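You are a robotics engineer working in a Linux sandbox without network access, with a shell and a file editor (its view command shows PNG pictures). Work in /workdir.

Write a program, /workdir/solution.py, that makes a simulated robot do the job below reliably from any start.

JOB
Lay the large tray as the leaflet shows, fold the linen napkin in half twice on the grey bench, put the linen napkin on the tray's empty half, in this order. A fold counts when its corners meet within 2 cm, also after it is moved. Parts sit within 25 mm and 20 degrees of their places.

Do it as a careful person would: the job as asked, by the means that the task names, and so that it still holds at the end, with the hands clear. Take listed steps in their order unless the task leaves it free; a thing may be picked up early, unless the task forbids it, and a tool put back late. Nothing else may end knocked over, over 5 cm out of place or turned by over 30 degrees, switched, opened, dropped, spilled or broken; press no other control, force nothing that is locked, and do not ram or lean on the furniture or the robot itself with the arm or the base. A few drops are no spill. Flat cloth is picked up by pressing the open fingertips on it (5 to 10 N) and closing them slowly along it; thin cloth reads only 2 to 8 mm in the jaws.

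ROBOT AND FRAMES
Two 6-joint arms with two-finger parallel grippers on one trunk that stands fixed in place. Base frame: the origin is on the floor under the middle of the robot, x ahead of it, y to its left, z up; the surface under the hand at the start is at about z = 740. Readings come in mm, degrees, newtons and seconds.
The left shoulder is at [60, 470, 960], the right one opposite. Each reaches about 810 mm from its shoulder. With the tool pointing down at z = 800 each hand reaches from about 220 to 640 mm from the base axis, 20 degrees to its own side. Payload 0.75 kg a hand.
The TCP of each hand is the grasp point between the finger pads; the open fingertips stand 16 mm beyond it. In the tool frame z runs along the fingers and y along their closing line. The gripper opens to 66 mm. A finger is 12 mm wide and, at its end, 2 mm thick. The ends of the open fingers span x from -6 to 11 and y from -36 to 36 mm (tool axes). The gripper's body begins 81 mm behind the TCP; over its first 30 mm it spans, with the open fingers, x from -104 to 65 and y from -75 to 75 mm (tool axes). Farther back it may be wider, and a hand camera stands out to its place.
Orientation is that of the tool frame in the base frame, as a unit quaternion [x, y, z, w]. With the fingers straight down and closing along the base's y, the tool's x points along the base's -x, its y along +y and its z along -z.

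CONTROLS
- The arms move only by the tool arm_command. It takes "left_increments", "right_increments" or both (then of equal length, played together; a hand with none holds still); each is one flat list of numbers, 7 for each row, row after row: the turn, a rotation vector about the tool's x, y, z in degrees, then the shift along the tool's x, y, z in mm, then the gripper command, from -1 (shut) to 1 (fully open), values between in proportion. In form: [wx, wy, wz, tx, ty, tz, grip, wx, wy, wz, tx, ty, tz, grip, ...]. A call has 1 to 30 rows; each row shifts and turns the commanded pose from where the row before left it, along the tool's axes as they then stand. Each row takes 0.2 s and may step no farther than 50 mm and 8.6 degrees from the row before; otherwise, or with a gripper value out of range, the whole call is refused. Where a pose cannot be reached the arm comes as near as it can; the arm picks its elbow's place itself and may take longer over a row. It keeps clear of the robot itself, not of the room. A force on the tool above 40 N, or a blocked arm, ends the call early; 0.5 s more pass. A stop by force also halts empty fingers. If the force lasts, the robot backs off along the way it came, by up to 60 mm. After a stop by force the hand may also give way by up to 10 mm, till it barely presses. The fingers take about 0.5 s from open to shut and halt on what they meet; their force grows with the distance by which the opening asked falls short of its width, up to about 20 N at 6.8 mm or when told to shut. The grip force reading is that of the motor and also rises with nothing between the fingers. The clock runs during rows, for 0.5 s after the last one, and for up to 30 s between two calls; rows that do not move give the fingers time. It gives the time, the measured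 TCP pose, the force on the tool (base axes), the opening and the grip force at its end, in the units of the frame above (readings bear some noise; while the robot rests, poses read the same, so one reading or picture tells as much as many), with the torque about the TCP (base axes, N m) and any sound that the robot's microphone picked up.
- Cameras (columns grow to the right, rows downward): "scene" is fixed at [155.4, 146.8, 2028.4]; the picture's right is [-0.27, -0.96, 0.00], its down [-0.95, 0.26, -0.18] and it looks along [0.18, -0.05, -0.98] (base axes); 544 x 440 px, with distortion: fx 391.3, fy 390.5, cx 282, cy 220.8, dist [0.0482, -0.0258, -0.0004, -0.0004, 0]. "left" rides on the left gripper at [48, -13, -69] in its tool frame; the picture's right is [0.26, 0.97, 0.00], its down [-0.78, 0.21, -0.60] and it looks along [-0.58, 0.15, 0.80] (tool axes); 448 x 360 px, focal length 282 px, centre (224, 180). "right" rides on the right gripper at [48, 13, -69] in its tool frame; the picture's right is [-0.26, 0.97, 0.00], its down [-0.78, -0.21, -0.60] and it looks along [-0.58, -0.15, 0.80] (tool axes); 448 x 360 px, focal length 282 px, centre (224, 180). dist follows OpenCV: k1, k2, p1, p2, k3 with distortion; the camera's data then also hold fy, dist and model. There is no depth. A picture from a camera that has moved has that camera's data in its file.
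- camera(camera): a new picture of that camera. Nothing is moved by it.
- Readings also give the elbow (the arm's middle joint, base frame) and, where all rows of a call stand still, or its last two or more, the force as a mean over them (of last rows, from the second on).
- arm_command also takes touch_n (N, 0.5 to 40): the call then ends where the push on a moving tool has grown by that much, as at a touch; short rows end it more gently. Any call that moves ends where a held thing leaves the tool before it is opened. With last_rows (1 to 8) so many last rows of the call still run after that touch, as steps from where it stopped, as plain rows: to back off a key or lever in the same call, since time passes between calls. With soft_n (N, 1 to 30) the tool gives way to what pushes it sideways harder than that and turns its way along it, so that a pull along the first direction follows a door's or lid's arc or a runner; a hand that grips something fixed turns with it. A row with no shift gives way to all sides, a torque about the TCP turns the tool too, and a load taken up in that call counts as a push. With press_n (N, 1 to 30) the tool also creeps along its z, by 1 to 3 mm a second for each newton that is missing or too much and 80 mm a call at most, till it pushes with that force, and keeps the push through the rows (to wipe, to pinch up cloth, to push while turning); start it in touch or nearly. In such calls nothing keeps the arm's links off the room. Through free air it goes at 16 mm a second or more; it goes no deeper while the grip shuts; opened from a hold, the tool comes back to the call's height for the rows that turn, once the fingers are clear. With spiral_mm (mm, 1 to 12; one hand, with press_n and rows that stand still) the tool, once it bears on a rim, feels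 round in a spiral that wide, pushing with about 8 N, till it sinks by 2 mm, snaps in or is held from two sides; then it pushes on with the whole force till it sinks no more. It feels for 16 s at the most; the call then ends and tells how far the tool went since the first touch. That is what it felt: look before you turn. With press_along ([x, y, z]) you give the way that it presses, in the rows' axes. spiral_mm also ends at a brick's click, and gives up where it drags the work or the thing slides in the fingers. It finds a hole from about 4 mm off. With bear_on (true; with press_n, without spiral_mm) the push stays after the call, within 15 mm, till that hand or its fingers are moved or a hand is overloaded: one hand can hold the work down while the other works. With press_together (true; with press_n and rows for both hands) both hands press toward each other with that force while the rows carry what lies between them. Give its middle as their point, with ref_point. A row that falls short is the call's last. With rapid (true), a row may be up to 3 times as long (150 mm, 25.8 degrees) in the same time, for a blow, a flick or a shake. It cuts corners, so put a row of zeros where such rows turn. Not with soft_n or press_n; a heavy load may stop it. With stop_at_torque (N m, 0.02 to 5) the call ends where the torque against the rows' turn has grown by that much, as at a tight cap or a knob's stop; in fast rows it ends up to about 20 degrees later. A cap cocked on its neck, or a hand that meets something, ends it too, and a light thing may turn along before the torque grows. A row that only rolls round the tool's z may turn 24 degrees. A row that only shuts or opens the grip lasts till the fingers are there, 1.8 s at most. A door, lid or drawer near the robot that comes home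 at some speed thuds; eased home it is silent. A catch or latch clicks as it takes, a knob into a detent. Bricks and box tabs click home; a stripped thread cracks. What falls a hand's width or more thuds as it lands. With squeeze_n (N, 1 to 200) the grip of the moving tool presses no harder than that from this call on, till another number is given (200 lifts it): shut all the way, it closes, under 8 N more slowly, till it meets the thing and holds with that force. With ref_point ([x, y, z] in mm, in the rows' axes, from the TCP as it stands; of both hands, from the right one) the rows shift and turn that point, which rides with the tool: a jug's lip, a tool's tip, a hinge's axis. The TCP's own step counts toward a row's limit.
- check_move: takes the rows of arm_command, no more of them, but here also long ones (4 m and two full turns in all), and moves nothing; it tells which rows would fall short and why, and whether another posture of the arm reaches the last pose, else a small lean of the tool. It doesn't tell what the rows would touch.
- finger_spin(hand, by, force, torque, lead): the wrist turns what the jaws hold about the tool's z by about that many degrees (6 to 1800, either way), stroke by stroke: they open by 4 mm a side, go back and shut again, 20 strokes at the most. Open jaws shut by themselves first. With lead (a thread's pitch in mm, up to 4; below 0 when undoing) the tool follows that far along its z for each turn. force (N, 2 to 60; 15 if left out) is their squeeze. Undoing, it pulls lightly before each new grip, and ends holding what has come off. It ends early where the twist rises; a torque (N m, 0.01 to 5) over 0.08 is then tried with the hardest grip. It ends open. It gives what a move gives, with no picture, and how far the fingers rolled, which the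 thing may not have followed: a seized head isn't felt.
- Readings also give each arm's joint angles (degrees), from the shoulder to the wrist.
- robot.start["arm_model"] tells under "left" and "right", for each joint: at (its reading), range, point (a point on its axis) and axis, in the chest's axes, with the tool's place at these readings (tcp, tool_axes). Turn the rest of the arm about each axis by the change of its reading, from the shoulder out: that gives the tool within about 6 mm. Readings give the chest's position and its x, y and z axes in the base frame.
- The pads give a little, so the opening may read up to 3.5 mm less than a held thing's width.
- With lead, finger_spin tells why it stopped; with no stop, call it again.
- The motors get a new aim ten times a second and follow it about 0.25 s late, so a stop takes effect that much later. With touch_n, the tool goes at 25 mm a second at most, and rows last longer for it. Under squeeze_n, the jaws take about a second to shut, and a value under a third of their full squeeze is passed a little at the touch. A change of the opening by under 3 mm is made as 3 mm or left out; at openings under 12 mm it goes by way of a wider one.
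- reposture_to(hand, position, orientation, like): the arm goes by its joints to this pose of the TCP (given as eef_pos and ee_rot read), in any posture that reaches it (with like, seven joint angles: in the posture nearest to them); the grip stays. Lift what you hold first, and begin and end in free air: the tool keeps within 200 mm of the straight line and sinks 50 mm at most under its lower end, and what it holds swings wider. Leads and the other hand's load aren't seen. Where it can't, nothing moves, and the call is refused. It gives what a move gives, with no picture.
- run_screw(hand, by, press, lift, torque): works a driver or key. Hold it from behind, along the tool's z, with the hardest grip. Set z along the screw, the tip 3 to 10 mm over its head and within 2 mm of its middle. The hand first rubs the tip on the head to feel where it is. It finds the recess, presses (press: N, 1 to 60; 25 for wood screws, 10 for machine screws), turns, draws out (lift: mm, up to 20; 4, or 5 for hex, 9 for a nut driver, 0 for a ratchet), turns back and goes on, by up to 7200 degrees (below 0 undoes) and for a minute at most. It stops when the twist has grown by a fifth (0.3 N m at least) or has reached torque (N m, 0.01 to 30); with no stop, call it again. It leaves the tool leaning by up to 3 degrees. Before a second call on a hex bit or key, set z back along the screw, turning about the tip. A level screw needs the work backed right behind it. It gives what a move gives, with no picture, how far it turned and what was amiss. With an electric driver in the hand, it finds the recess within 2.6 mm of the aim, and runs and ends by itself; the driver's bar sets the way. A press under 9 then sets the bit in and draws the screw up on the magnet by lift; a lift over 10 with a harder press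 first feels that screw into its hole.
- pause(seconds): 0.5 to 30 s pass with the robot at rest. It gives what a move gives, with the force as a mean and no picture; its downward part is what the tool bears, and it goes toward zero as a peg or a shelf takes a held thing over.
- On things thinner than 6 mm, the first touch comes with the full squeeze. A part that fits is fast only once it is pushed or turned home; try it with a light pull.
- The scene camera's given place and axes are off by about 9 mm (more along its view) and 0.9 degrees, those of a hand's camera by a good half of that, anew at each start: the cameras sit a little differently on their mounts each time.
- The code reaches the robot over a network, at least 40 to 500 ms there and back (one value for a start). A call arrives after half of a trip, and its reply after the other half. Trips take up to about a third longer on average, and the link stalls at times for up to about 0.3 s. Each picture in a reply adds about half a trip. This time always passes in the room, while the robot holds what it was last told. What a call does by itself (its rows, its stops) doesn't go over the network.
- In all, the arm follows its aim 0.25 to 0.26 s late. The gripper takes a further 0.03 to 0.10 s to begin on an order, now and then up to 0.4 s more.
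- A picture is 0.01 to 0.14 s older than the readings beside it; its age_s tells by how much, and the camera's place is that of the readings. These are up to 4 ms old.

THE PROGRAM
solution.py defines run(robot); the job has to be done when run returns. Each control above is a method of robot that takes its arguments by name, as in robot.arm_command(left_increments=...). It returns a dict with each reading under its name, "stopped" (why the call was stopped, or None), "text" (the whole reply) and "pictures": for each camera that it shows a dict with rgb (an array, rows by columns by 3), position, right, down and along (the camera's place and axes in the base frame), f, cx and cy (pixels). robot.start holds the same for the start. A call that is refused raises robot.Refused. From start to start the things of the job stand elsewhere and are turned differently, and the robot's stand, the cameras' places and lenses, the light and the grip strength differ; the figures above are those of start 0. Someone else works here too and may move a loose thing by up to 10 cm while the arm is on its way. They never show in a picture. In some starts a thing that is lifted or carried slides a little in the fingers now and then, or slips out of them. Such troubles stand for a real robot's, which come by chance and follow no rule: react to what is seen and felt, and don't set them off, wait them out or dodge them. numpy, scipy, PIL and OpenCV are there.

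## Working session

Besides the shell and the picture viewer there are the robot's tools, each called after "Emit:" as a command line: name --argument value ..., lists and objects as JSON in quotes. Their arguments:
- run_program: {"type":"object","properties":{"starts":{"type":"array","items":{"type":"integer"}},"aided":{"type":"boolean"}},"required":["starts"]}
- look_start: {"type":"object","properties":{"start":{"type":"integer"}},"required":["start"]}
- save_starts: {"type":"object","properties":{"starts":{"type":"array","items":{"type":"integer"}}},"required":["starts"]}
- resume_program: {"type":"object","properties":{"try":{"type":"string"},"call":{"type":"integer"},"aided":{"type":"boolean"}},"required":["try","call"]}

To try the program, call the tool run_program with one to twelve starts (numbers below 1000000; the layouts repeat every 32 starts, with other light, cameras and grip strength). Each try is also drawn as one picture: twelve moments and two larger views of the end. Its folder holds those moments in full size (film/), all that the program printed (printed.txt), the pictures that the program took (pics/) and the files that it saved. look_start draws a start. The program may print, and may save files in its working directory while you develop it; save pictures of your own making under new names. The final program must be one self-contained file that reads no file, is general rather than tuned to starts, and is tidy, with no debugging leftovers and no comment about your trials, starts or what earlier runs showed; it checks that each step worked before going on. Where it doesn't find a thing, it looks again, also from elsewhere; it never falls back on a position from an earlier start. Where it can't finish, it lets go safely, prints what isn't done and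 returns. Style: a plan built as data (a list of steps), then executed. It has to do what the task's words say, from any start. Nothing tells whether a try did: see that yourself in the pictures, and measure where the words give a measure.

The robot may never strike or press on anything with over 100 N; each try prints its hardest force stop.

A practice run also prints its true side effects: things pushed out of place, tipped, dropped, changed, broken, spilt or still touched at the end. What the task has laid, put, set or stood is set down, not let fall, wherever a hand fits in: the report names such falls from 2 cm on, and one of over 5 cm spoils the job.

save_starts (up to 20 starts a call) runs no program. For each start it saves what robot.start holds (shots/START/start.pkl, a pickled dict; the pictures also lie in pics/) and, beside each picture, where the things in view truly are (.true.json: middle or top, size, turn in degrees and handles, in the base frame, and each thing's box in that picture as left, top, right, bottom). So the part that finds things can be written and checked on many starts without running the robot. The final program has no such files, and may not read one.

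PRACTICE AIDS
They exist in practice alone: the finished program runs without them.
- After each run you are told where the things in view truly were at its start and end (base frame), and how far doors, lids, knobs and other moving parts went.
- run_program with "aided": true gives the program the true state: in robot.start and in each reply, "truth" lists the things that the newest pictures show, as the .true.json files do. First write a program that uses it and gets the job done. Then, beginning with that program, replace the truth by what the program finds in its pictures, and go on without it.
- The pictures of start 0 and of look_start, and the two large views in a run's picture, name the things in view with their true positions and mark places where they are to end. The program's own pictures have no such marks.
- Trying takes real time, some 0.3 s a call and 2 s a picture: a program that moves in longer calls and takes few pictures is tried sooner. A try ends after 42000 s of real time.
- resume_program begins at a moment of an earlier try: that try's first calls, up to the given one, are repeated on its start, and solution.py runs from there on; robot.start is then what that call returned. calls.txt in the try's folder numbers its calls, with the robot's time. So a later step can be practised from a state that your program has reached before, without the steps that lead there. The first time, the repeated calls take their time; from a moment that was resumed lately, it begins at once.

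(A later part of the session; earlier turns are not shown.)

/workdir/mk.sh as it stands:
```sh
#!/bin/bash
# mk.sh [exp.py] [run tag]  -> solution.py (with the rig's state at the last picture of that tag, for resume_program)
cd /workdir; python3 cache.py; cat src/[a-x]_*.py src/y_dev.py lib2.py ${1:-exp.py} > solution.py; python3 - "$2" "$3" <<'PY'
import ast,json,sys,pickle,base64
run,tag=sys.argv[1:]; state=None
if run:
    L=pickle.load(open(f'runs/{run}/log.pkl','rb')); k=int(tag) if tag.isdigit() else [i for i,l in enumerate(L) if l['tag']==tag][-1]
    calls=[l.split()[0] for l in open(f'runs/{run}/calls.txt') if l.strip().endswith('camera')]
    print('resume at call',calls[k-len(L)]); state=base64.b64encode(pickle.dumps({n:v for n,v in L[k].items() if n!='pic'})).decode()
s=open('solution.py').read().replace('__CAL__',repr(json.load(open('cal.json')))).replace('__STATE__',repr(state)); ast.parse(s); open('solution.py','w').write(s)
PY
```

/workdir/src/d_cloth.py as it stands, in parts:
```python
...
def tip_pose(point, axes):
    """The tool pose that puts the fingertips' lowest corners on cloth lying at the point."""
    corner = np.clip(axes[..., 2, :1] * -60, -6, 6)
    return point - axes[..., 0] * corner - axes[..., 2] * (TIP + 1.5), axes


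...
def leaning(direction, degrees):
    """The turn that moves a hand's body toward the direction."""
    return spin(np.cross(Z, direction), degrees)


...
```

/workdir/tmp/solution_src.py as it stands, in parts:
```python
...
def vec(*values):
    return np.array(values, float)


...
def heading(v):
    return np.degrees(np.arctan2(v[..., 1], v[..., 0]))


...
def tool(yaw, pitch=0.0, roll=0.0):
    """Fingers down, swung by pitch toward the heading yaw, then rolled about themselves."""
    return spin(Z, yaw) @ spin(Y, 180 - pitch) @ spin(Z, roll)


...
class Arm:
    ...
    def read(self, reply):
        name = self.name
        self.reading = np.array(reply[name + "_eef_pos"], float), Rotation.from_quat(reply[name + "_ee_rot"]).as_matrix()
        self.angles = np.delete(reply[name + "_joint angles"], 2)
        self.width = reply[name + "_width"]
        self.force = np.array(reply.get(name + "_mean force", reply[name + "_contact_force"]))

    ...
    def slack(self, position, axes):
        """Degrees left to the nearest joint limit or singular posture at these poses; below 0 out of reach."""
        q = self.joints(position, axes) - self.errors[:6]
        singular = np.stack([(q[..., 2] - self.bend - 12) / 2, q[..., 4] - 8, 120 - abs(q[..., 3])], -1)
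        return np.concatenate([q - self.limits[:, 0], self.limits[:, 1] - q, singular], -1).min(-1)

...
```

```bash
cd /workdir && cat src/a_base.py
```

```text
import copy

import cv2
import numpy as np
from scipy import ndimage
from scipy.optimize import least_squares
from scipy.spatial.transform import Rotation

X, Y, Z = np.eye(3)
BENCH_Z = 740.0
NAPKIN_SIDE = 280.0
TIP = 16.0
FRICTION = np.array([0.15, 0.9, 0.42, 0.15, 0.2, 0.12])
STIFFNESS = np.array([2.5, 3.4, 4.8, 2.0, 3.0, 2.0])


class Trouble(Exception):
    """A step cannot go on as planned."""


def vec(*values):
    return np.array(values, float)


def unit(v):
    return v / np.linalg.norm(v, axis=-1, keepdims=True)


def spin(axis, degrees):
    """Rotation matrices about a unit axis; both may be arrays."""
    cross = np.cross(np.eye(3), axis[..., None, :])
    angle = np.radians(degrees)[..., None, None]
    return np.eye(3) + np.sin(angle) * cross + (1 - np.cos(angle)) * (cross @ cross)


def turn(rotation_vector):
    return Rotation.from_rotvec(np.radians(rotation_vector)).as_matrix()


def turn_of(matrix):
    return np.degrees(Rotation.from_matrix(matrix).as_rotvec())


def heading(v):
    return np.degrees(np.arctan2(v[..., 1], v[..., 0]))


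def polar(degrees):
    a = np.radians(degrees)
    return np.stack([np.cos(a), np.sin(a), np.zeros_like(a)], -1)


def wrap(degrees, period=360.0):
    return (degrees + period / 2) % period - period / 2


def at_height(point, z):
    return point * (X + Y) + Z * z


def gap(a, b):
    """Distance as seen from above."""
    return np.linalg.norm((a - b)[..., :2], axis=-1)


def tool(yaw, pitch=0.0, roll=0.0):
    """Fingers down, swung by pitch toward the heading yaw, then rolled about themselves."""
    return spin(Z, yaw) @ spin(Y, 180 - pitch) @ spin(Z, roll)


def row_count(start, end, step, swing):
    shift, angle = np.linalg.norm(end[0] - start[0]), np.linalg.norm(turn_of(start[1].T @ end[1]))
    return int(np.ceil(max(shift / step, angle / swing, 1)))


def between(start, end, count):
    """Evenly spaced poses after the start, up to the end."""
    whole = turn_of(start[1].T @ end[1])
    return [(start[0] + (end[0] - start[0]) * t, start[1] @ turn(whole * t)) for t in np.arange(1, count + 1) / count]


class View:
    """A picture together with its camera's lens and place."""

    def __init__(self, picture):
        self.rgb = np.asarray(picture["rgb"], np.float32)
        self.origin = np.array(picture["position"], float)
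        u, _, vt = np.linalg.svd(np.column_stack([picture["right"], picture["down"], picture["along"]]))
        self.axes = u @ vt
        self.lens = np.array([[picture["f"], 0, picture["cx"] - 0.5],
                              [0, picture.get("fy", picture["f"]), picture["cy"] - 0.5], [0, 0, 1.0]])
        self.distortion = np.array(picture.get("dist", np.zeros(5)), float)

    def placed(self, origin, axes):
        view = copy.copy(self)
        view.origin, view.axes = origin, axes
        return view

    def shifted(self, change):
        return self.placed(self.origin + change[:3], turn(change[3:6]) @ self.axes)

    def project(self, points):
        q = (points - self.origin) @ self.axes
        depth = np.maximum(q[..., 2], 1.0)
        x, y = q[..., 0] / depth, q[..., 1] / depth
        k1, k2, p1, p2, k3 = self.distortion
        r = np.minimum(x * x + y * y, 1.5)
        scale = 1 + r * (k1 + r * (k2 + r * k3))
        u = x * scale + 2 * p1 * x * y + p2 * (r + 2 * x * x)
        v = y * scale + 2 * p2 * x * y + p1 * (r + 2 * y * y)
        return np.stack([u, v], -1) * self.lens.diagonal()[:2] + self.lens[:2, 2]

    def rays(self, pixels):
        pixels = np.asarray(pixels, float)
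        flat = cv2.undistortPoints(pixels.reshape(-1, 1, 2), self.lens, self.distortion).reshape(pixels.shape)
        return np.concatenate([flat, np.ones(pixels.shape[:-1] + (1,))], -1) @ self.axes.T

    def onto(self, pixels, z):
        rays = self.rays(pixels)
        return self.origin + rays * ((z - self.origin[2]) / rays[..., 2:])


def sample(image, pixels):
    """The image's values at the pixels; NaN outside of it."""
    grid = np.clip(pixels, -9999, 9999).astype(np.float32).reshape(len(pixels), -1, 2)
    values = cv2.remap(np.ascontiguousarray(image, np.float32), grid, None, cv2.INTER_LINEAR, borderValue=(np.nan,) * 3)
    return values.reshape(pixels.shape[:-1] + image.shape[2:])


class Block:
    """An upright box with rounded corners that the hands keep away from."""

    def __init__(self, centre, yaw, size, top, radius=0.0):
        self.centre, self.axes, self.top, self.radius = centre, spin(Z, yaw), top, radius
        self.half = np.array(size) / 2 - radius

    def beside(self, points):
        """Distance as seen from above; below 0 inside."""
        out = np.abs(((points - self.centre) @ self.axes)[..., :2]) - self.half
        return np.linalg.norm(np.maximum(out, 0), axis=-1) + np.minimum(out.max(-1), 0) - self.radius

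    def distance(self, points):
        return np.maximum(self.beside(points), points[..., 2] - self.top)


PLATFORM = Block(vec(-115, 0, 0), 0, (600, 1300), 842)


def hull(position, axes, opening=66.0):
    """Points on the outside of a hand: both fingers first, then the body, the camera and the wrist."""
    fingers = [(x * (1 + back / 50), side * (opening / 2 + 3 + min(back / 2, 40)), TIP - back)
               for back in (0, 20, 45, 70) for x in (-6, 11) for side in (-1, 1)]
    rail = [(x, y, z) for x in (-30, 30) for y in (-75, -40, 0, 40, 75) for z in (-81, -115)]
    cameras = [(x, y, z) for x, front in ((65, -62), (-65, -81), (-104, -81)) for y in (-30, 0, 30) for z in (front, -140)]
    wrist = [(x, y, -200) for x in (-45, 45) for y in (-45, 45)]
    return position[..., None, :] + np.array(fingers + rail + cameras + wrist) @ np.swapaxes(axes, -1, -2)


def clearance(position, axes, blocks, opening=66.0):
    """How near a hand at these poses comes to the blocks, or its body to the bench."""
    points = hull(position, axes, opening)
    gaps = [block.distance(points).min(-1) for block in (PLATFORM, *blocks)]
    return np.min([points[..., 16:, 2].min(-1) - BENCH_Z, *gaps], axis=0)


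class Arm:
    """One arm: its kinematics, its calibration, what it was told and what it reads."""

    def __init__(self, name, start):
        self.name = name
        self.side = 1.0 if name == "left" else -1.0
        model = start["arm_model"][name]
        points = np.array(model["point"])
        self.shoulder = points[1] + start["chest position"]
        upper = points[3] - points[1]
        self.upper = np.linalg.norm(upper)
        self.forearm = np.linalg.norm(points[5] - points[3])
        self.hand = np.linalg.norm(model["tcp"] - points[5])
        self.bend = np.degrees(np.arctan2(upper @ np.cross(model["axis"][1], Z), upper[2])) - model["at"][1]
        self.limits = np.delete(model["range"], 2, axis=0)
        self.errors, self.lean, self.push = np.zeros(12), np.zeros(6), 0.0
        self.read(start)
        self.aim, self.grip = self.reading, 1.0
        camera = View(start["pictures"][name])
        self.mount = self.reading[1].T @ (camera.origin - self.reading[0]), self.reading[1].T @ camera.axes

    def read(self, reply):
        name = self.name
        self.reading = np.array(reply[name + "_eef_pos"], float), Rotation.from_quat(reply[name + "_ee_rot"]).as_matrix()
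        self.angles = np.delete(reply[name + "_joint angles"], 2)
        self.width = reply[name + "_width"]
        self.force = np.array(reply.get(name + "_mean force", reply[name + "_contact_force"]))

    def pose_at(self, q):
        """The tool's position and axes at these joint angles."""
        q = np.moveaxis(q, -1, 0)
        swing = spin(Z, -self.side * q[0])
        upper, forearm = swing @ spin(Y, q[1] + self.bend), swing @ spin(Y, q[1] + q[2])
        axes = forearm @ spin(Z, -self.side * q[3]) @ spin(Y, q[4]) @ spin(Z, -self.side * q[5])
        return self.shoulder + upper[..., 2] * self.upper + forearm[..., 2] * self.forearm + axes[..., 2] * self.hand, axes

    def joints(self, position, axes):
        """Joint angles for tool poses; too far away, those of the arm stretched out toward them."""
        wrist = position - self.hand * axes[..., 2] - self.shoulder
        span, swing = np.linalg.norm(wrist, axis=-1), heading(wrist)
        lean = np.degrees(np.arccos(wrist[..., 2] / span))

        def corner(near, far):
            return np.degrees(np.arccos(np.clip((near ** 2 + span ** 2 - far ** 2) / (2 * near * span), -1, 1)))
        up, fore = lean - corner(self.upper, self.forearm), lean + corner(self.forearm, self.upper)
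        m = np.swapaxes(spin(Z, swing) @ spin(Y, fore), -1, -2) @ axes
        pitch = np.degrees(np.arccos(np.clip(m[..., 2, 2], -1, 1)))
        roll = heading(m[..., 2, :] * vec(-1, 1, 0))
        return np.stack([-self.side * swing, up - self.bend, fore - up + self.bend,
                         -self.side * heading(m[..., 2]), pitch, -self.side * roll], -1)

    def slack(self, position, axes):
        """Degrees left to the nearest joint limit or singular posture at these poses; below 0 out of reach."""
        q = self.joints(position, axes) - self.errors[:6]
        singular = np.stack([(q[..., 2] - self.bend - 12) / 2, q[..., 4] - 8, 120 - abs(q[..., 3])], -1)
        return np.concatenate([q - self.limits[:, 0], self.limits[:, 1] - q, singular], -1).min(-1)

    def corrected(self, pose, q, offsets):
        """The pose to which the joint offsets move a pose that is read at the angles q."""
        p0, axes0 = self.pose_at(q)
        p1, axes1 = self.pose_at(q + offsets)
        return pose[0] + p1 - p0, axes1 @ axes0.T @ pose[1]

    @property
    def pose(self):
        """Where the tool really is."""
        return self.corrected(self.reading, self.angles, self.errors[:6])

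    def aim_for(self, q):
        """The aim that brings the joints to rest at the readings q, against their friction, pushing down as set."""
        levers = (self.pose_at(q)[0] - self.pose_at(q + np.eye(6))[0])[:, 2] / np.radians(1000)
        return self.pose_at(q + self.lean * FRICTION + self.push * levers / STIFFNESS)

    def aims_along(self, poses):
        """The present aim, then those that take the tool through the poses."""
        aims, before = [self.aim], self.joints(*self.reading)
        for pose in poses:
            q = self.joints(*pose) - self.errors[:6]
            self.lean = np.clip(self.lean + wrap(q - before) / 0.15, -1, 1)
            aims.append(self.aim_for(q))
            before = q
        return aims

    def settle(self, depth=0.0):
        """Reckons the present aim from where the arm has come to rest, pressing down by depth."""
        position, axes = self.aim_for(self.joints(*self.reading))
        self.aim = position - Z * depth, axes

    def calibrated(self, view, q, errors):
        """The view of the hand's camera, put where it really was."""
        axes = view.axes @ self.mount[1].T
        position, axes = self.corrected((view.origin - axes @ self.mount[0], axes), q, errors[:6])
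        view = view.placed(position + axes @ (self.mount[0] + errors[6:9]), axes @ turn(errors[9:12]) @ self.mount[1])
        view.tool = position, axes
        return view


class Rig:
    """Both arms and the cameras, driven in calibrated base coordinates."""

    def __init__(self, robot):
        self.robot = robot
        self.left, self.right = Arm("left", robot.start), Arm("right", robot.start)
        self.arms = self.left, self.right
        self.scene_error = np.zeros(6)

    def other(self, arm):
        return self.left if arm is self.right else self.right

    def send(self, rows, **options):
        """Plays rows of (position, axes, grip) as the arms' aims; returns why it stopped, if it did."""
        for first in range(0, len(next(iter(rows.values()))), 30):
            increments = {}
            for arm, poses in rows.items():
                numbers = []
                for position, axes, grip in poses[first:first + 30]:
                    numbers += [*turn_of(arm.aim[1].T @ axes), *(arm.aim[1].T @ (position - arm.aim[0])), grip]
                    arm.aim, arm.grip = (position, axes), grip
                increments[arm.name + "_increments"] = [float(n) for n in numbers]
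            self.reply = self.robot.arm_command(**increments, **options)
            for arm in self.arms:
                arm.read(self.reply)
            if self.reply["stopped"] or "press_n" in options:
                for arm in rows:
                    arm.settle(1.7 * options.get("press_n", 0))
            if self.reply["stopped"]:
                return self.reply["stopped"]
        return None

    def follow(self, paths, step=30.0, swing=6.0, rest=1, touching=False, **options):
        """Moves the arms together through their lists of (position, axes), at most step mm and swing degrees a row."""
        poses = {arm: [arm.pose] for arm in paths}
        for k in range(len(next(iter(paths.values())))):
            legs = {arm: (poses[arm][-1], path[k]) for arm, path in paths.items()}
            count = max(row_count(*leg, step, swing) for leg in legs.values())
            for arm, leg in legs.items():
                poses[arm] += between(*leg, count)
        aims = {arm: arm.aims_along(poses[arm][1:]) for arm in paths}
        rows = {arm: [] for arm in paths}
        for k in range(1, len(next(iter(aims.values())))):
            count = max(row_count(aims[arm][k - 1], aims[arm][k], 48, 8.3) for arm in paths)
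            for arm in paths:
                rows[arm] += [(*pose, arm.grip) for pose in between(aims[arm][k - 1], aims[arm][k], count)]
        stopped = self.send({arm: rows[arm] + rows[arm][-1:] * rest for arm in paths}, **options)
        if rest and not touching:
            for arm in paths:
                arm.settle()
        return stopped

    def move(self, arm, position, axes=None, **options):
        return self.follow({arm: [(position, arm.pose[1] if axes is None else axes)]}, **options)

    def travel(self, goals, **options):
        """Takes the hands to these poses in straight lines, turning them the way that the wrists' joints allow."""
        t = np.linspace(0, 1, 9)[1:, None]
        paths = {}
        for arm, (position, axes) in goals.items():
            start, end = arm.joints(*arm.pose), arm.joints(position, axes)
            paths[arm] = list(zip(arm.pose[0] + (position - arm.pose[0]) * t, arm.pose_at(start + (end - start) * t)[1]))
        return self.follow(paths, **{"step": 45.0, "swing": 8.0, **options})

    def jaws(self, arms, *widths, rest=2, **options):
        """Takes the fingers through these openings in mm, one a row."""
        grips = [np.clip(width / 33.0 - 1, -1, 1) for width in (*widths, *widths[-1:] * rest)]
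        return self.send({arm: [(*arm.aim, grip) for grip in grips] for arm in arms}, **options)

    def picture(self, name):
        return View(self.robot.camera(camera=name)["pictures"][name])

    def look(self, arm=None):
        """A new calibrated view from a hand's camera, or from the scene camera."""
        if arm is None:
            return self.picture("scene").shifted(self.scene_error)
        return arm.calibrated(self.picture(arm.name), arm.angles, arm.errors)
```

```bash
cd /workdir && cat src/d_cloth.py && cat exp.py
```

```text
ENOUGH = 9.0


def tip_pose(point, axes):
    """The tool pose that puts the fingertips' lowest corners on cloth lying at the point."""
    corner = np.clip(axes[..., 2, :1] * -60, -6, 6)
    return point - axes[..., 0] * corner - axes[..., 2] * (TIP + 1.5), axes


def tip_of(pose):
    return pose[0] - tip_pose(np.zeros(3), pose[1])[0]


def leaning(direction, degrees):
    """The turn that moves a hand's body toward the direction."""
    return spin(np.cross(Z, direction), degrees)


def ease(arm, position, axes, blocks, opening=66.0):
    """How comfortably a pose is reached, in degrees of slack or halves of millimetres of spare room."""
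    return np.minimum(arm.slack(position, axes), clearance(position, axes, blocks, opening) / 2)


def press(rig, poses, force):
    """Sets the fingertips down at the poses and presses them on, tilted just as the poses say."""
    for height, step in ((30, 20), (12, 8), (5, 5)):
        rig.follow({arm: [(p + Z * height, axes)] for arm, (p, axes) in poses.items()}, step=step)
    note("above", *[(tip_of(arm.pose) - tip_of(pose)) for arm, pose in poses.items()])
    for push in (1.0, force):
        for arm in poses:
            arm.push = push
        rig.follow({arm: [pose] for arm, pose in poses.items()}, step=3, touching=True)
    for _ in range(3):
        tilts = {arm: np.degrees(axes[2, 1] - arm.pose[1][2, 1]) for arm, (_, axes) in poses.items()}
        note("tilts", np.array(list(tilts.values())).round(2).tolist())
        if max(map(abs, tilts.values())) < 0.25:
            break
        rows = {}
        for arm, tilt in tilts.items():
            position, axes = arm.aim
            turned = leaning(unit(at_height(axes[:, 1], 0)), -tilt - 0.1 * np.sign(tilt) if abs(tilt) > 0.15 else 0) @ axes
            rows[arm] = [(position + (axes - turned)[:, 2] * TIP, turned, arm.grip)] * 2
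        rig.send(rows)


def pinch(rig, poses, opening, force):
    """Presses the open fingertips on the cloth and closes them slowly along it."""
    for arm in poses:
        arm.grip = opening / 33 - 1
    press(rig, poses, force)
    before = {arm: arm.pose for arm in poses}
    rig.jaws(poses, *np.arange(opening - 4, 12, -4), 0)
    for arm, pose in poses.items():
        arm.push = 0.0
        across = pose[1][:, 1] * np.sign(pose[1][:, 1] @ (pose[0] - arm.shoulder))
        note("REL pinch", arm.name[0], "level", *[round(np.degrees(p[1][:, 1] @ across * p[1][2, 1]), 1) for p in (before[arm], arm.pose)], "shift", *[round((tip_of(p) - tip_of(pose)) @ across, 1) for p in (before[arm], arm.pose)], "z", round(tip_of(before[arm])[2] - 740, 1), "F", round(arm.force[2]), "w", arm.width, rig.reply["stopped"])
    return [arm for arm in poses if arm.width > 0.7]


class Fold:
    """A fold that both hands make: they pinch up its line near both ends, let the halves hang and lay them down."""

    def __init__(self, half, opening, glide, low, taut=1):
        self.half, self.opening, self.low, self.taut = half, opening, low, taut
        self.ridge = opening / 2
        self.drop = NAPKIN_SIDE / 2 - self.ridge - 5
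        self.glide, self.run = glide, self.drop - 30 + glide
        pitches = np.arange(-8.0, 49, 4)
        self.pitches = pitches[hull(*tip_pose(np.zeros(3), tool(0, pitches)))[..., 0].max(-1) < half - 6]

    def pose(self, arm, middle, angle, pitch, lean=0.0):
        """A hand's pose at its end of the line, which runs from the right hand toward angle."""
        axes = spin(polar(angle), lean) @ tool(angle + 90 + 90 * arm.side, pitch)
        return tip_pose(middle + polar(angle) * self.half * arm.side, axes)

    def eases(self, arm, middles, angles, leans, blocks):
        """The ease of each line (first axis) with each pitch (second) and lean (third)."""
        pose = self.pose(arm, middles[:, None, None], angles[:, None, None], self.pitches[:, None], leans[:, None])
        return ease(arm, *pose, blocks, self.opening / 2)

    def pinch_eases(self, arm, middles, angles, blocks):
        return self.eases(arm, middles, angles, np.zeros((len(angles), 1)), blocks)[..., 0]

    def plan(self, rig, middle, angle, lays, blocks, front, prospect):
        """Chooses among the lays (x, y, angle, way) and sets each hand's pitch and leans for it."""
        ends, angles, ways = at_height(lays[:, :3], BENCH_Z), lays[:, 2], lays[:, 3]
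        aheads = polar(angles - 90 * ways)
        area = np.stack([ends + aheads * forward + polar(angles) * side * (self.half + 16)
                         for forward in np.linspace(15 - self.run, self.ridge + 10, 4) for side in np.linspace(-1, 1, 7)], 1)
        free = np.min([area[..., 0] - front + 8] + [block.beside(area) for block in blocks], axis=(0, 2)) > 8
        if not free.any():
            raise Trouble("there is no room to lay the napkin down")
        ends, angles, ways, aheads = ends[free], angles[free], ways[free], aheads[free]
        tops = ends - aheads * self.run + Z * (self.drop + 12)
        leans = np.arange(-30.0, 31, 10)
        signed = ways[:, None] * leans
        next_ease, score = prospect(ends - aheads * (NAPKIN_SIDE / 4 - self.ridge), angles, aheads)
        worst, choices = np.minimum(next_ease, ENOUGH), {}
        for arm in rig.arms:
            high = self.eases(arm, tops, angles, signed, blocks) + 4
            low = np.minimum(*(self.eases(arm, ends + aheads * k + Z * 5, angles, signed, blocks) for k in (0, self.ridge + 10))) + 4
            first = self.pinch_eases(arm, middle[None], vec(angle), blocks)
            each = np.minimum(np.minimum(first, high.max(-1))[..., None], np.minimum(low, ENOUGH))
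            liking = np.minimum(leans, 21) / 20 - np.abs(self.pitches[:, None] - 14) / 30
            pitch, lean = np.unravel_index((each + liking).reshape(len(ends), -1).argmax(1), liking.shape)
            index = np.arange(len(ends))
            start = (np.minimum(high[index, pitch], ENOUGH) + leans / 10).argmax(1)
            choices[arm] = np.c_[self.pitches[pitch], signed[index, start], signed[index, lean]]
            worst, score = np.minimum(worst, each[index, pitch, lean]), score + liking[pitch, lean] + leans[start] / 15
        best = np.argmax(worst + score)
        note("plan", ends[best], angles[best], ways[best], *[choices[arm][best] for arm in rig.arms], "ease", worst[best], next_ease[best])
        if worst[best] < 2:
            raise Trouble("the hands cannot fold the napkin from where it lies")
        self.middle, self.angle = middle, angle
        self.top, self.end, self.end_angle, self.ahead = tops[best], ends[best], angles[best], aheads[best]
        self.hands = {arm: choices[arm][best] for arm in rig.arms}

    def go(self, rig, keys, **options):
        """Takes both hands through keys of (middle, angle, stage); stage runs from 0 at the pinch over 1 to 2 at the end."""
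        return rig.follow({arm: [self.pose(arm, middle, angle, pitch, np.interp(stage, (0, 1, 2), (0, high, low)))
                                 for middle, angle, stage in keys] for arm, (pitch, high, low) in self.hands.items()}, **options)

    def take(self, rig, force):
        for arm in rig.arms:
            arm.grip = self.opening / 33 - 1
        poses = {arm: self.pose(arm, self.middle, self.angle, hand[0]) for arm, hand in self.hands.items()}
        aside = polar(self.angle) * max(0, 100 - self.half)
        rig.travel({arm: (p + Z * 80 + aside * arm.side, axes) for arm, (p, axes) in poses.items()})
        held = pinch(rig, poses, self.opening, force)
        tips = [tip_of(arm.pose) for arm in rig.arms]
        self.middle, self.half = at_height(np.mean(tips, axis=0), BENCH_Z), gap(*tips) / 2 + self.taut
        self.angle += wrap(heading(tips[0] - tips[1]) - self.angle)
        return held

    def hang(self, rig):
        up = at_height(self.middle, self.top[2])
        self.go(rig, [(self.middle + Z * 25, self.angle, 0)], step=10); note("REL up", *[a.width for a in rig.arms])
        self.go(rig, [(up + (self.top - up) * t, self.angle + (self.end_angle - self.angle) * t, t) for t in np.linspace(0, 1, 7)],
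                step=18, swing=5, rest=3)

    def lay(self, rig):
        ahead, angle = self.ahead, self.end_angle
        self.go(rig, [(self.top + ahead * self.glide - Z * 32, angle, 1.3), (self.top + ahead * (self.glide + 35) - Z * 66, angle, 1.6),
                      (self.end - ahead * 8 + Z * (self.low + 5), angle, 2), (self.end + Z * self.low, angle, 2)], step=14)
        snap(rig, "laid", "right"); cloth(rig, "laid")
        rig.jaws(rig.arms, 14)
        self.go(rig, [(self.end + ahead * (self.ridge + 10) + Z * z, angle, 2) for z in (self.low, 80)], step=10)


def carry_path(arm, grip, out, goal, blocks):
    """Poses that draw cloth by its leading edge from the grip, setting off toward out, to the goal, arriving toward -y."""
    t = np.linspace(0, 1, 13)[:, None]
    marks = grip, grip + out * 50, goal + Y * gap(grip, goal) * 0.7, goal
    points = sum(mark * share for mark, share in zip(marks, ((1 - t) ** 3, 3 * t * (1 - t) ** 2, 3 * t * t * (1 - t), t ** 3)))
    points[:, 2] = np.interp(t[:, 0], (0, 0.15, 0.8, 1), (BENCH_Z, BENCH_Z + 35, goal[2] + 40, goal[2] + 6))
    turning = -90 + wrap(heading(out) + 90) * np.clip(1 - t / 0.6, 0, 1)
    sides, pitches = (v.ravel() for v in np.meshgrid(vec(-90, 90), np.arange(-32.0, 41, 8)))
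    leans = np.interp(t, (0, 0.15, 0.8, 1), (5, 15, 15, 10))
    poses = tip_pose(points[:, None], leaning(polar(turning), leans) @ tool(turning + sides, pitches))
    smooth = np.abs(np.diff(arm.joints(*poses), axis=0)).max((0, 2)) < 90
    eases = np.where(smooth, ease(arm, *poses, blocks, 30).min(0), -99)
    best = np.argmax(np.minimum(eases, ENOUGH) - np.abs(pitches - 8) / 30)
    note("plan carry", sides[best], pitches[best], eases[best])
    return list(zip(poses[0][:, best], poses[1][:, best])), eases[best]
def lays(xs, ys, kinds): return A([(x, y, *k) for x in xs for y in ys for k in kinds], float)
def report(rig, tag, c, f, ahead):
    u = np.cross(Z, ahead); note('REL', tag, I((c - f) @ ahead), I((c - f) @ u), I(c[:, 2] - 740))
@dev
def run(robot):
    rig = setup(robot); n = rig.start_no; l, r = rig.arms
    v = [0, 1, 32, 33, 64, 65, 96, 97, 128, 129, 11, 43].index(n)
    w1, force, w2 = [40, 36, 40, 44][(v + v // 4) % 4], 11, [46, 52, 60][v // 4]; glide, taut, low = [85, 115][(v // 2) % 2], [1, 4][(v + v // 2 + v // 4) % 2], [9, 13][v % 2]
    note('variant', w1, w2, glide, taut, low)
    rig.travel({a: (vec(400, a.side * 250, 960), tool(-a.side * 60)) for a in rig.arms})
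    tray, front, blocks = scene_blocks(rig); c = at_height(cloth(rig), 740); goal = tray + Y * 83
    f1, f2 = Fold(124, w1, 60, 7), Fold(50, w2, glide, low)
    def second(middles, angles, aheads):
        e = [f2.pinch_eases(a, middles, angles + 90, blocks).max(1) for a in rig.arms]; return np.minimum(*e), np.zeros(len(angles))
    f1.plan(rig, c.mean(0), 90 + wrap(heading(c[0] - c[1]) - 90, 90), lays(range(360, 461, 15), range(20, 240, 20), [(a, -1) for a in (5, 15, 25, 35)]), blocks, front, second)
    d = polar(f1.angle - 90); held = f1.take(rig, force); snap(rig, 'shut1', 'left', 'right'); c = cloth(rig)
    note('REL asym1', *[round((c[i] + c[j] - 2 * tip_of(a.pose)) @ d) for a, i, j in ((l, 0, 3), (r, 1, 2))])
    if len(held) < 2: raise Trouble('missed')
    f1.hang(rig); snap(rig, 'hang1', 'right'); note('REL widths', l.width, r.width)
    f1.lay(rig); mid = f1.end - f1.ahead * 48; u = polar(f1.end_angle); q = A([mid + u * a * 140 + f1.ahead * b * 70 for a, b in ((1, -1), (-1, -1), (-1, 1), (1, 1))]); pretend(rig, q[[0, 1, 1, 0]], q)
    c = view(rig, 'end1', mid); o = outline(rig)
    u = unit(at_height(c[0] + c[3] - c[1] - c[2], 0)); across = np.cross(Z, u); m = at_height(c.mean(0), 740)
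    crease, free = np.sort((o - m) @ across)[2:].mean(), np.sort((c - m) @ across)[2:].mean()
    note('RESULT1', I(gap(c[[0, 1]], c[[3, 2]])), 'width', round(crease), 'length', I(gap(c[[0, 3]], c[[1, 2]])), thing(rig.truth, 'linen napkin')['lies_open'])
    f2 = Fold(48, w2, glide, low, taut)
    def third(middles, angles, aheads):
        grips = middles + aheads * 50; e = r.slack(*tip_pose(grips[:, None], tool(heading(aheads)[:, None] + 90 * np.sign(aheads[:, :1]), vec(10, 20, 30)))).max(1)
        return e, -np.abs(wrap(heading(aheads) + 90)) / 40
    f2.plan(rig, m + across * (free + 13 + 48), heading(across), lays(range(380, 481, 15), range(-40, 120, 20), [(75, 1), (90, 1)]), blocks, front, third)
    held = f2.take(rig, force); snap(rig, 'shut2', 'left', 'right'); c = cloth(rig); note('REL asym2', *[round((c[i] + c[j] - 2 * tip_of(r.pose)) @ u) for i, j in ((0, 1), (3, 2))])
    if len(held) < 2: raise Trouble('missed')
    f2.hang(rig); snap(rig, 'hang2', 'right'); note('REL widths', l.width, r.width)
    f2.lay(rig); mid = f2.end - f2.ahead * 44; q = square(mid, f2.end_angle, 140); pretend(rig, q[[2] * 4], q)
    c = view(rig, 'end2', mid); o = at_height(outline(rig), 740)
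    note('RESULT2', spread(c), thing(rig.truth, 'linen napkin')['lies_open'])
    d = f2.ahead; m = o.mean(0); edge = m + d * np.sort((o - m) @ d)[2:].mean(); s, w = 34, 44
    path, e = carry_path(r, edge - d * (s - w / 2), d, goal - Y * 36, blocks[1:])
    if e < 2: raise Trouble('carry')
    r.grip = w / 33 - 1; rig.travel({l: (vec(400, 330, 960), tool(-60)), r: (path[0][0] + Z * 70, path[0][1])})
    pinch(rig, {r: (path[0][0] + Z * 2, path[0][1])}, w, 5); snap(rig, 'shut3', 'right')
    rig.follow({r: path[1:]}, step=16); snap(rig, 'laid3', 'right'); note('REL carried', spread(cloth(rig)), r.width)
    rig.jaws([r], 16); p, m = path[-1]; rig.follow({r: [(p - Y * 22 + Z * 4, m), (p - Y * 22 + Z * 80, m)]}, step=10)
    r.grip = 1; rig.travel({r: viewpoint(r, goal, 280, 0, 5)}, rest=2); snap(rig, 'end3', 'right'); c = cloth(rig); t = thing(rig.truth, 'linen napkin')
    note('RESULT3', spread(c), I(A(t['centre']) - goal), t['lies_open'])
```

```bash
cd /workdir && cat lib2.py src/y_dev.py src/c_cal.py src/b_see.py; cat dry.py an8.py
```

```text
A = np.array
def outline(rig): return np.array(thing(rig.truth, 'linen napkin')['corners'])
def view(rig, tag, c):
    rig.left.grip = rig.right.grip = 1
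    rig.travel({a: viewpoint(a, at_height(c, 740) + Y * a.side * 30, 280, heading(c - a.shoulder), 5) for a in rig.arms}, rest=2); snap(rig, tag, 'left', 'right')
    return cloth(rig, tag)
def spread(c): return round(np.linalg.norm(c[:, None] - c, axis=2).max())
def scene_blocks(rig):
    snap(rig, 'start', 'scene'); T = rig.truth
    tray = A(thing(T, 'large wooden tray')['centre']); front = tray[0] - 190
    return tray, front, [Block(tray, 0, (266, 381), 756, 70), Block(A(thing(T, 'green saucer')['centre']), 0, (153, 153), 761, 76), Block(A(thing(T, 'green cup')['centre']), 0, (130, 130), 803, 65)]
def I(v): return np.round(v).astype(int)
def pretend(rig, own, out=None):
    if __name__ == 'sol': t = thing(rig.truth, 'linen napkin'); t['own_corners'] = A(own, float).tolist(); t['corners'] = A(own if out is None else out, float).tolist()


import pickle, traceback
np.set_printoptions(precision=1, suppress=True, linewidth=220)
LOG = []; NOTES = []; TAG = ['']
def note(*a):
    NOTES.append(' '.join(str(round(x, 2)) if isinstance(x, float) else str(x) for x in a))
def thing(truth, name):
    return next((t for t in truth or [] if t['name'] == name), None)
def _picture(self, name):
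    r = self.robot.camera(camera=name); pic = r['pictures'][name]; self.truth = r.get('truth')
    LOG.append(dict(tag=TAG[0], cam=name, pic=pic, truth=self.truth, scene_error=self.scene_error.copy(), arms={a.name: copy.deepcopy(a.__dict__) for a in self.arms}))
    note('pic', len(LOG) - 1, name, TAG[0])
    return View(pic)
Rig.picture = _picture
def snap(rig, tag, *cams):
    TAG[0] = tag
    for c in cams: rig.picture(c)
    TAG[0] = ''
def show(rig, tag, *arms):
    for a in arms:
        note(f"{tag} {a.name[0]} t={rig.reply['time_s']} pos {a.pose[0]} lag {a.aim[0] - a.reading[0]} {turn_of(a.aim[1] @ a.reading[1].T)} F {a.force} w {a.width} g {rig.reply[a.name + '_finger_force']} stop {rig.reply['stopped']}")
def dev(main):
    def run(robot):
        try: main(robot)
        except Exception: NOTES.append(traceback.format_exc()); print('CRASH', traceback.format_exc()[-300:])
        pickle.dump(LOG, open('log.pkl', 'wb')); pickle.dump(CALLS, open('calls.pkl', 'wb')); open('notes.txt', 'w').write('\n'.join(NOTES) + '\n')
    return run
def key(robot): return str(np.round(robot.start['pictures']['scene']['position'][:2]).astype(int).tolist())
CAL = __CAL__
def setup(robot, fresh=False):
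    rig = Rig(robot); k = key(robot)
    if 'x' in CAL.get(k, {}) and not fresh:
        x = np.array(CAL[k]['x']); rig.left.errors, rig.right.errors, rig.scene_error = x[:12], x[12:24], x[24:30]
        rig.truth = robot.start.get('truth'); rig.start_no = CAL[k]['start']
    else:
        calibrate(rig, thing(robot.start['truth'], 'linen napkin')['centre'][:2], 40); rig.start_no = CAL.get(k, {}).get('start', -1)
        note('CAL', k, [round(float(v), 3) for v in np.r_[rig.left.errors, rig.right.errors, rig.scene_error]])
    return rig
def cloth(rig, tag=''):
    t = thing(rig.truth, 'linen napkin')
    if t:
        c = np.array(t['own_corners']); note('  napkin', tag, c.astype(int).tolist(), t['top_z'], t['lies_open'], np.array(t['corners'])[:, :2].astype(int).tolist()); return c
STATE = __STATE__
def resumed(robot):
    import base64
    s = pickle.loads(base64.b64decode(STATE)); rig = Rig.__new__(Rig); rig.robot = robot
    for n in ('left', 'right'):
        a = Arm.__new__(Arm); a.__dict__.update(s['arms'][n]); setattr(rig, n, a); a.settle()
    rig.arms = rig.left, rig.right; rig.scene_error = s['scene_error']; rig.truth = s['truth']; rig.start_no = -1
    return rig
CALLS = []
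_send = Rig.send
def _logged(self, rows, **options):
    before = {a.name: a.aim for a in self.arms}; out = _send(self, rows, **options)
    CALLS.append(dict(tag=TAG[0], options=options, reply={k: v for k, v in self.reply.items() if k not in ('pictures', 'text', 'truth')}, arms={a.name: copy.deepcopy(a.__dict__) for a in self.arms}, moved=[a.name for a in rows]))
    return out
Rig.send = _logged


def park_pose(arm):
    return vec(300, arm.shoulder[1], 1040), tool(0)


def viewpoint(arm, target, distance, yaw, pitch, roll=0.0, row=-0.15):
    """A pose from which the hand's camera has the target in the open part of its picture."""
    toward = heading(target - arm.shoulder)
    for lean in range(0, 50, 5):
        axes = turn(-np.cross(Z, polar(toward)) * lean) @ tool(yaw, pitch, roll)
        sight = axes @ unit(arm.mount[1] @ vec(0, row, 1))
        position = target - sight * distance - axes @ arm.mount[0]
        if arm.slack(position, axes) > 6:
            return position, axes
    return None


def fit_calibration(rig, sightings, middle, yaw):
    """Joint offsets, camera mounts and the scene camera's place, from pictures of the napkin lying still."""
    spread = np.r_[np.tile([0.7, 0.3, 0.3, 2.5, 1.5, 3, 5, 5, 5, 0.4, 0.4, 0.4], 2), 6, 6, 10, 0.6, 0.6, 0.6]

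    def misfits(x):
        result = []
        for arm, view, q, found in sightings:
            if arm is None:
                view = view.shifted(x[24:30])
            else:
                view = arm.calibrated(view, q, x[:12] if arm is rig.left else x[12:24])
            quarter = round((found["yaw"] - yaw) / 90) * 90
            outline = along(square(middle + vec(x[30], x[31], 0.5), yaw + x[32] + quarter), 30)[0]
            result.append(((view.project(outline) - found["edges"]) * found["normals"]).sum(1)[found["good"]])
        return result

    x = least_squares(lambda x: np.concatenate([*misfits(x), x[:30] / spread]), np.zeros(33), loss="soft_l1").x
    return x, [np.sqrt(np.mean(m ** 2)) for m in misfits(x)]


def calibrate(rig, hint=(480, 0), reach=(330, 560)):
    rig.follow({arm: [park_pose(arm)] for arm in rig.arms})
    scene = rig.picture("scene")
    found = napkin_edges(scene, hint, reach)
    middle, yaw = found["middle"], found["yaw"]
    sightings = [(None, scene, None, found)]
    for arm in rig.arms:
        toward = heading(middle - arm.shoulder)
        for swing, pitch, roll in ((0, 28, 0), (60, 0, 0), (0, 0, 0), (-60, 0, 0)):
            pose = viewpoint(arm, middle, 400, toward + swing * arm.side, pitch, roll)
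            if pose is None:
                continue
            rig.move(arm, *pose, rest=4)
            view = rig.picture(arm.name)
            found = napkin_edges(view, middle, 60)
            if found:
                sightings.append((arm, view, arm.angles, found))
        rig.move(arm, *park_pose(arm))
    x, misfit = fit_calibration(rig, sightings, middle, yaw)
    rig.left.errors, rig.right.errors, rig.scene_error = x[:12], x[12:24], x[24:30]
    note("calibration", x, np.round(misfit, 2).tolist())
    return middle + vec(x[30], x[31], 0), yaw + x[32]


def grid(centre, reach, cell, z):
    xs, ys = (np.arange(-r, r + cell / 2, cell) + c for c, r in zip(centre[:2], np.broadcast_to(reach, 2)))
    return np.stack([*np.meshgrid(xs, ys, indexing="ij"), np.full((len(xs), len(ys)), z)], -1)


def bench_grey(view):
    """The colour that the bare bench has in this view."""
    seen = sample(view.rgb, view.project(grid((560, 0), (300, 500), 8.0, BENCH_Z))).reshape(-1, 3)
    seen = seen[np.isfinite(seen[:, 0])]
    seen = seen[(seen.max(1) < 1.45 * seen.min(1)) & (seen.min(1) > 55)]
    return np.percentile(seen, 35, axis=0)


def square(centre, yaw, side=NAPKIN_SIDE):
    return centre + polar(yaw + vec(45, 135, 225, 315)) * side / np.sqrt(2)


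def match(evidence, points, outline, yaws, ring=20.0):
    """Place and turn at which the evidence best fills an outline and leaves a ring around it empty."""
    cell = points[1, 0, 0] - points[0, 0, 0]
    half = int((np.linalg.norm(outline[:, :2], axis=1).max() + ring) / cell) + 2
    best = -np.inf, None, None
    for yaw in yaws:
        inside = np.zeros((2 * half + 1,) * 2, np.uint8)
        cv2.fillPoly(inside, [np.int32(((outline @ turn(Z * yaw).T)[:, 1::-1] / cell + half) * 16)], 1, shift=4)
        around = (ndimage.distance_transform_edt(1 - inside) * cell <= ring) & (inside == 0)
        kernel = (inside / inside.sum() - around / around.sum()) / 2
        score = cv2.filter2D(evidence.astype(np.float32), -1, kernel.astype(np.float32), borderType=cv2.BORDER_CONSTANT)
        index = np.unravel_index(score.argmax(), score.shape)
        if score[index] > best[0]:
            best = score[index], points[index], yaw
    return best


def along(corners, count):
    """Points on the sides of a polygon, and the directions that lead out of it there."""
    ends = np.roll(corners, -1, axis=0)
    t = np.linspace(0.04, 0.96, count)[:, None, None]
    points = (corners * (1 - t) + ends * t).transpose(1, 0, 2).reshape(-1, 3)
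    return points, np.repeat(unit(ends - corners), count, axis=0)


def find_edges(view, image, points, tangents, reach, least):
    """Looks across a counter-clockwise outline for where the image falls off most steeply toward the outside."""
    pixels = view.project(points)
    ahead = unit(view.project(points + tangents) - pixels + 1e-9)
    normals = np.stack([-ahead[:, 1], ahead[:, 0]], 1)
    offsets = np.arange(-reach - 1, reach + 1.01, 0.25)
    profile = sample(image, pixels[:, None] + offsets[:, None] * normals[:, None])
    fall = np.nan_to_num(profile[:, :-8] - profile[:, 8:])
    peak = fall.argmax(1)
    good = (fall.max(1) > least) & (peak > 0) & (peak < fall.shape[1] - 1)
    return pixels + offsets[4:-4][peak, None] * normals, normals, good


def whiteness(view, stripe=11):
    """Brightness relative to the bench; NaN where the dark robot hides the view."""
    level = cv2.GaussianBlur((view.rgb / bench_grey(view)).mean(2), (0, 0), 0.7)
    level = cv2.morphologyEx(level, cv2.MORPH_CLOSE, cv2.getStructuringElement(cv2.MORPH_ELLIPSE, (stripe, stripe)))
    level[ndimage.binary_dilation(level < 0.55, iterations=2)] = np.nan
    return level


def napkin_edges(view, centre=(480, 0), reach=(330, 560)):
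    """Finds the napkin lying open. Returns its middle, its turn and its edges in the picture, or None."""
    level = whiteness(view)
    points = grid(centre, np.add(reach, 220), 5.0, BENCH_Z)
    evidence = np.nan_to_num(np.clip((sample(level, view.project(points)) - 1.22) / 0.12, -1, 1))
    score, middle, yaw = match(evidence, points, square(np.zeros(3), 0), range(-45, 45, 3))
    if score < 0.4:
        return None
    outline, tangents = along(square(middle, yaw), 30)
    change = np.zeros(6)
    pixel = view.lens[0, 0] / np.linalg.norm(view.origin - middle)
    for reach in (max(4, 22 * pixel), max(3, 8 * pixel), 2):
        edges, normals, good = find_edges(view.shifted(change), np.minimum(level, 1.5), outline, tangents, reach, 0.1)

        def misfit(x):
            return np.r_[((view.shifted(x).project(outline) - edges) * normals).sum(1)[good], x[:3] / 30, x[3:] / 4]
        change = least_squares(misfit, change, loss="soft_l1", f_scale=0.4).x
    good &= np.abs(((view.shifted(change).project(outline) - edges) * normals).sum(1)) < 1
    if np.sort(good.reshape(4, -1).sum(1))[1] < 6 or good.sum() < 45:
        return None
    return dict(middle=middle, yaw=yaw, edges=edges, normals=normals, good=good, score=score)
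import sys,os
from fake import *
for n in sys.argv[1:]:
    G={'__name__':'sol'}; exec(compile(open('solution.py').read(),'solution.py','exec'),G)
    f=Fake(int(n),G); os.chdir('tmp'); G['run'](f); os.chdir('..')
    print(n,'t',round(f.t),'calls',f.calls,' | '.join(x[:300] for x in G['NOTES'] if x.startswith(('pitch','Trace','plan','solo'))))
from dv import *
I=lambda v:np.round(v).astype(int)
for s,L in logs(sys.argv[1] if len(sys.argv)>1 else None):
    print('start',s)
    ks=[i for i,l in enumerate(L) if l['tag']=='laid']
    for k in ks[1:]:
        l=L[k]; tl,tr=(tip_of(arm_of(l,n).pose) for n in('left','right')); u=unit(at_height(tl-tr,0)); m=(tl+tr)/2
        c=np.array(thing(l['truth'],'linen napkin')['own_corners']); d=np.cross(Z,u); d*=np.sign((m-c.mean(0))@d)
        for j,tag in ((k-1,'hang'),(k,'laid'),(k+1,'end')):
            t=thing(L[j]['truth'],'linen napkin') or thing(L[j+1]['truth'],'linen napkin'); c=np.array(t['own_corners'])
            if tag=='hang': mm=np.mean([tip_of(arm_of(L[j],n).pose) for n in('left','right')],0); print('  hang',I((c-mm)@d),I((c-mm)@u),I(c[:,2]-mm[2]),'dist',I(np.linalg.norm(c-tip_of(arm_of(L[j],'right').pose),axis=1)))
            else: print('  '+tag,I((c-m)@d),I((c-m)@u),I(c[:,2]-740),'spread',round(np.linalg.norm(c[:,None]-c,axis=2).max()),*(['tips z',I(tl[2]-740),I(tr[2]-740),'half',I(gap(tl,tr)/2),'dist',I(np.linalg.norm(c-tr,axis=1))] if tag=='laid' else []))
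```

```bash
cd /workdir && python3 - <<'E'
s=open('exp.py').read()
old=s[s.index("        grips = middles + aheads * 50;"):s.index("        return e, -np.abs")]
new="""        e = [r.slack(*tip_pose((middles + aheads * k + Z * z)[:, None], leaning(aheads, lean)[:, None] @ tool(heading(aheads)[:, None] + 90 * np.sign(aheads[:, :1]), vec(10, 20, 30, 40)))) for k, z, lean in ((35, 0, 5), (60, 35, 15))]
        e = np.min(e, 0).max(1) + 2
"""
s=s.replace(old,new)
open('exp.py','w').write(s)
E
./mk.sh && python3 dry.py 0 1 32 33 64 65 11 43 | cut -c1-400
```

```text
0 t 90 calls 41 plan [390. 120. 740.] 15.0 -1.0 [  4. -30. -20.] [  4. -30.  10.] ease 7.58 7.58 | plan [380.  60. 740.] 75.0 1.0 [32. 30. 30.] [32. 30. 30.] ease 7.58 18.81 | plan carry 90.0 16.0 3.05
1 t 91 calls 41 plan [405. 100. 740.] 25.0 -1.0 [ -4. -30. -20.] [ 12. -30. -10.] ease 5.49 5.49 | plan [425.  40. 740.] 75.0 1.0 [32. 30. 20.] [32. 30. 30.] ease 5.7 19.09 | plan carry 90.0 16.0 3.04
CRASH Traceback (most recent call last):
  File "solution.py", line 676, in run
    try: main(robot)
         ~~~~^^^^^^^
  File "solution.py", line 762, in run
    if e < 2: raise Trouble('carry')
              ^^^^^^^^^^^^^^^^^^^^^^
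sol.Trouble: carry

32 t 67 calls 29 plan [390. 120. 740.] 15.0 -1.0 [  4. -30. -20.] [  4. -30.  10.] ease 7.58 7.58 | plan [395.  80. 740.] 75.0 1.0 [32. 30. 30.] [32. 30. 30.] ease 7.58 17.3 | plan carry 90.0 16.0 -4.38 | Traceback (most recent call last):
  File "solution.py", line 676, in run
    try: main(robot)
         ~~~~^^^^^^^
  File "solution.py", line 762, in run
    if e < 2: raise Trouble('carry')
              ^^^^^^^^^^^^^^^^^^^^^^
sol.Trouble: carry

33 t 92 calls 41 plan [405. 100. 740.] 25.0 -1.0 [  0. -30. -10.] [ 12. -30. -10.] ease 5.38 5.38 | plan [440. -20. 740.] 90.0 1.0 [32. 30. 20.] [32. 30. 20.] ease 5.89 17.94 | plan carry 90.0 16.0 8.25
64 t 92 calls 41 plan [405. 120. 740.] 15.0 -1.0 [ -4. -30. -20.] [ 12. -30.  10.] ease 7.58 7.58 | plan [380.  60. 740.] 75.0 1.0 [32. 30. 30.] [32. 30. 30.] ease 7.58 18.62 | plan carry 90.0 16.0 3.19
CRASH Traceback (most recent call last):
  File "solution.py", line 676, in run
    try: main(robot)
         ~~~~^^^^^^^
  File "solution.py", line 762, in run
    if e < 2: raise Trouble('carry')
              ^^^^^^^^^^^^^^^^^^^^^^
sol.Trouble: carry

65 t 64 calls 29 plan [405. 100. 740.] 25.0 -1.0 [ -4. -30. -20.] [ 12. -30. -10.] ease 5.52 5.52 | plan [425.  60. 740.] 75.0 1.0 [32. 30. 20.] [32. 30. 30.] ease 5.88 16.42 | plan carry 90.0 24.0 -3.69 | Traceback (most recent call last):
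  File "solution.py", line 676, in run
    try: main(robot)
         ~~~~^^^^^^^
  File "solution.py", line 762, in run
    if e < 2: raise Trouble('carry')
              ^^^^^^^^^^^^^^^^^^^^^^
sol.Trouble: carry

11 t 88 calls 41 plan [390. 100. 740.] 15.0 -1.0 [ -4. -30. -20.] [  0. -30.  10.] ease 9.0 11.49 | plan [395.  40. 740.] 75.0 1.0 [32. 30. 20.] [32. 30. 30.] ease 9.0 19.49 | plan carry 90.0 16.0 2.04
CRASH Traceback (most recent call last):
  File "solution.py", line 676, in run
    try: main(robot)
         ~~~~^^^^^^^
  File "solution.py", line 762, in run
    if e < 2: raise Trouble('carry')
              ^^^^^^^^^^^^^^^^^^^^^^
sol.Trouble: carry

43 t 67 calls 29 plan [390. 100. 740.] 15.0 -1.0 [ -4. -30. -20.] [  0. -30.  10.] ease 9.0 11.49 | plan [395. 100. 740.] 75.0 1.0 [32. 30. 30.] [32. 30. 30.] ease 9.0 14.45 | plan carry 90.0 8.0 -8.76 | Traceback (most recent call last):
  File "solution.py", line 676, in run
    try: main(robot)
         ~~~~^^^^^^^
  File "solution.py", line 762, in run
    if e < 2: raise Trouble('carry')
              ^^^^^^^^^^^^^^^^^^^^^^
sol.Trouble: carry
```

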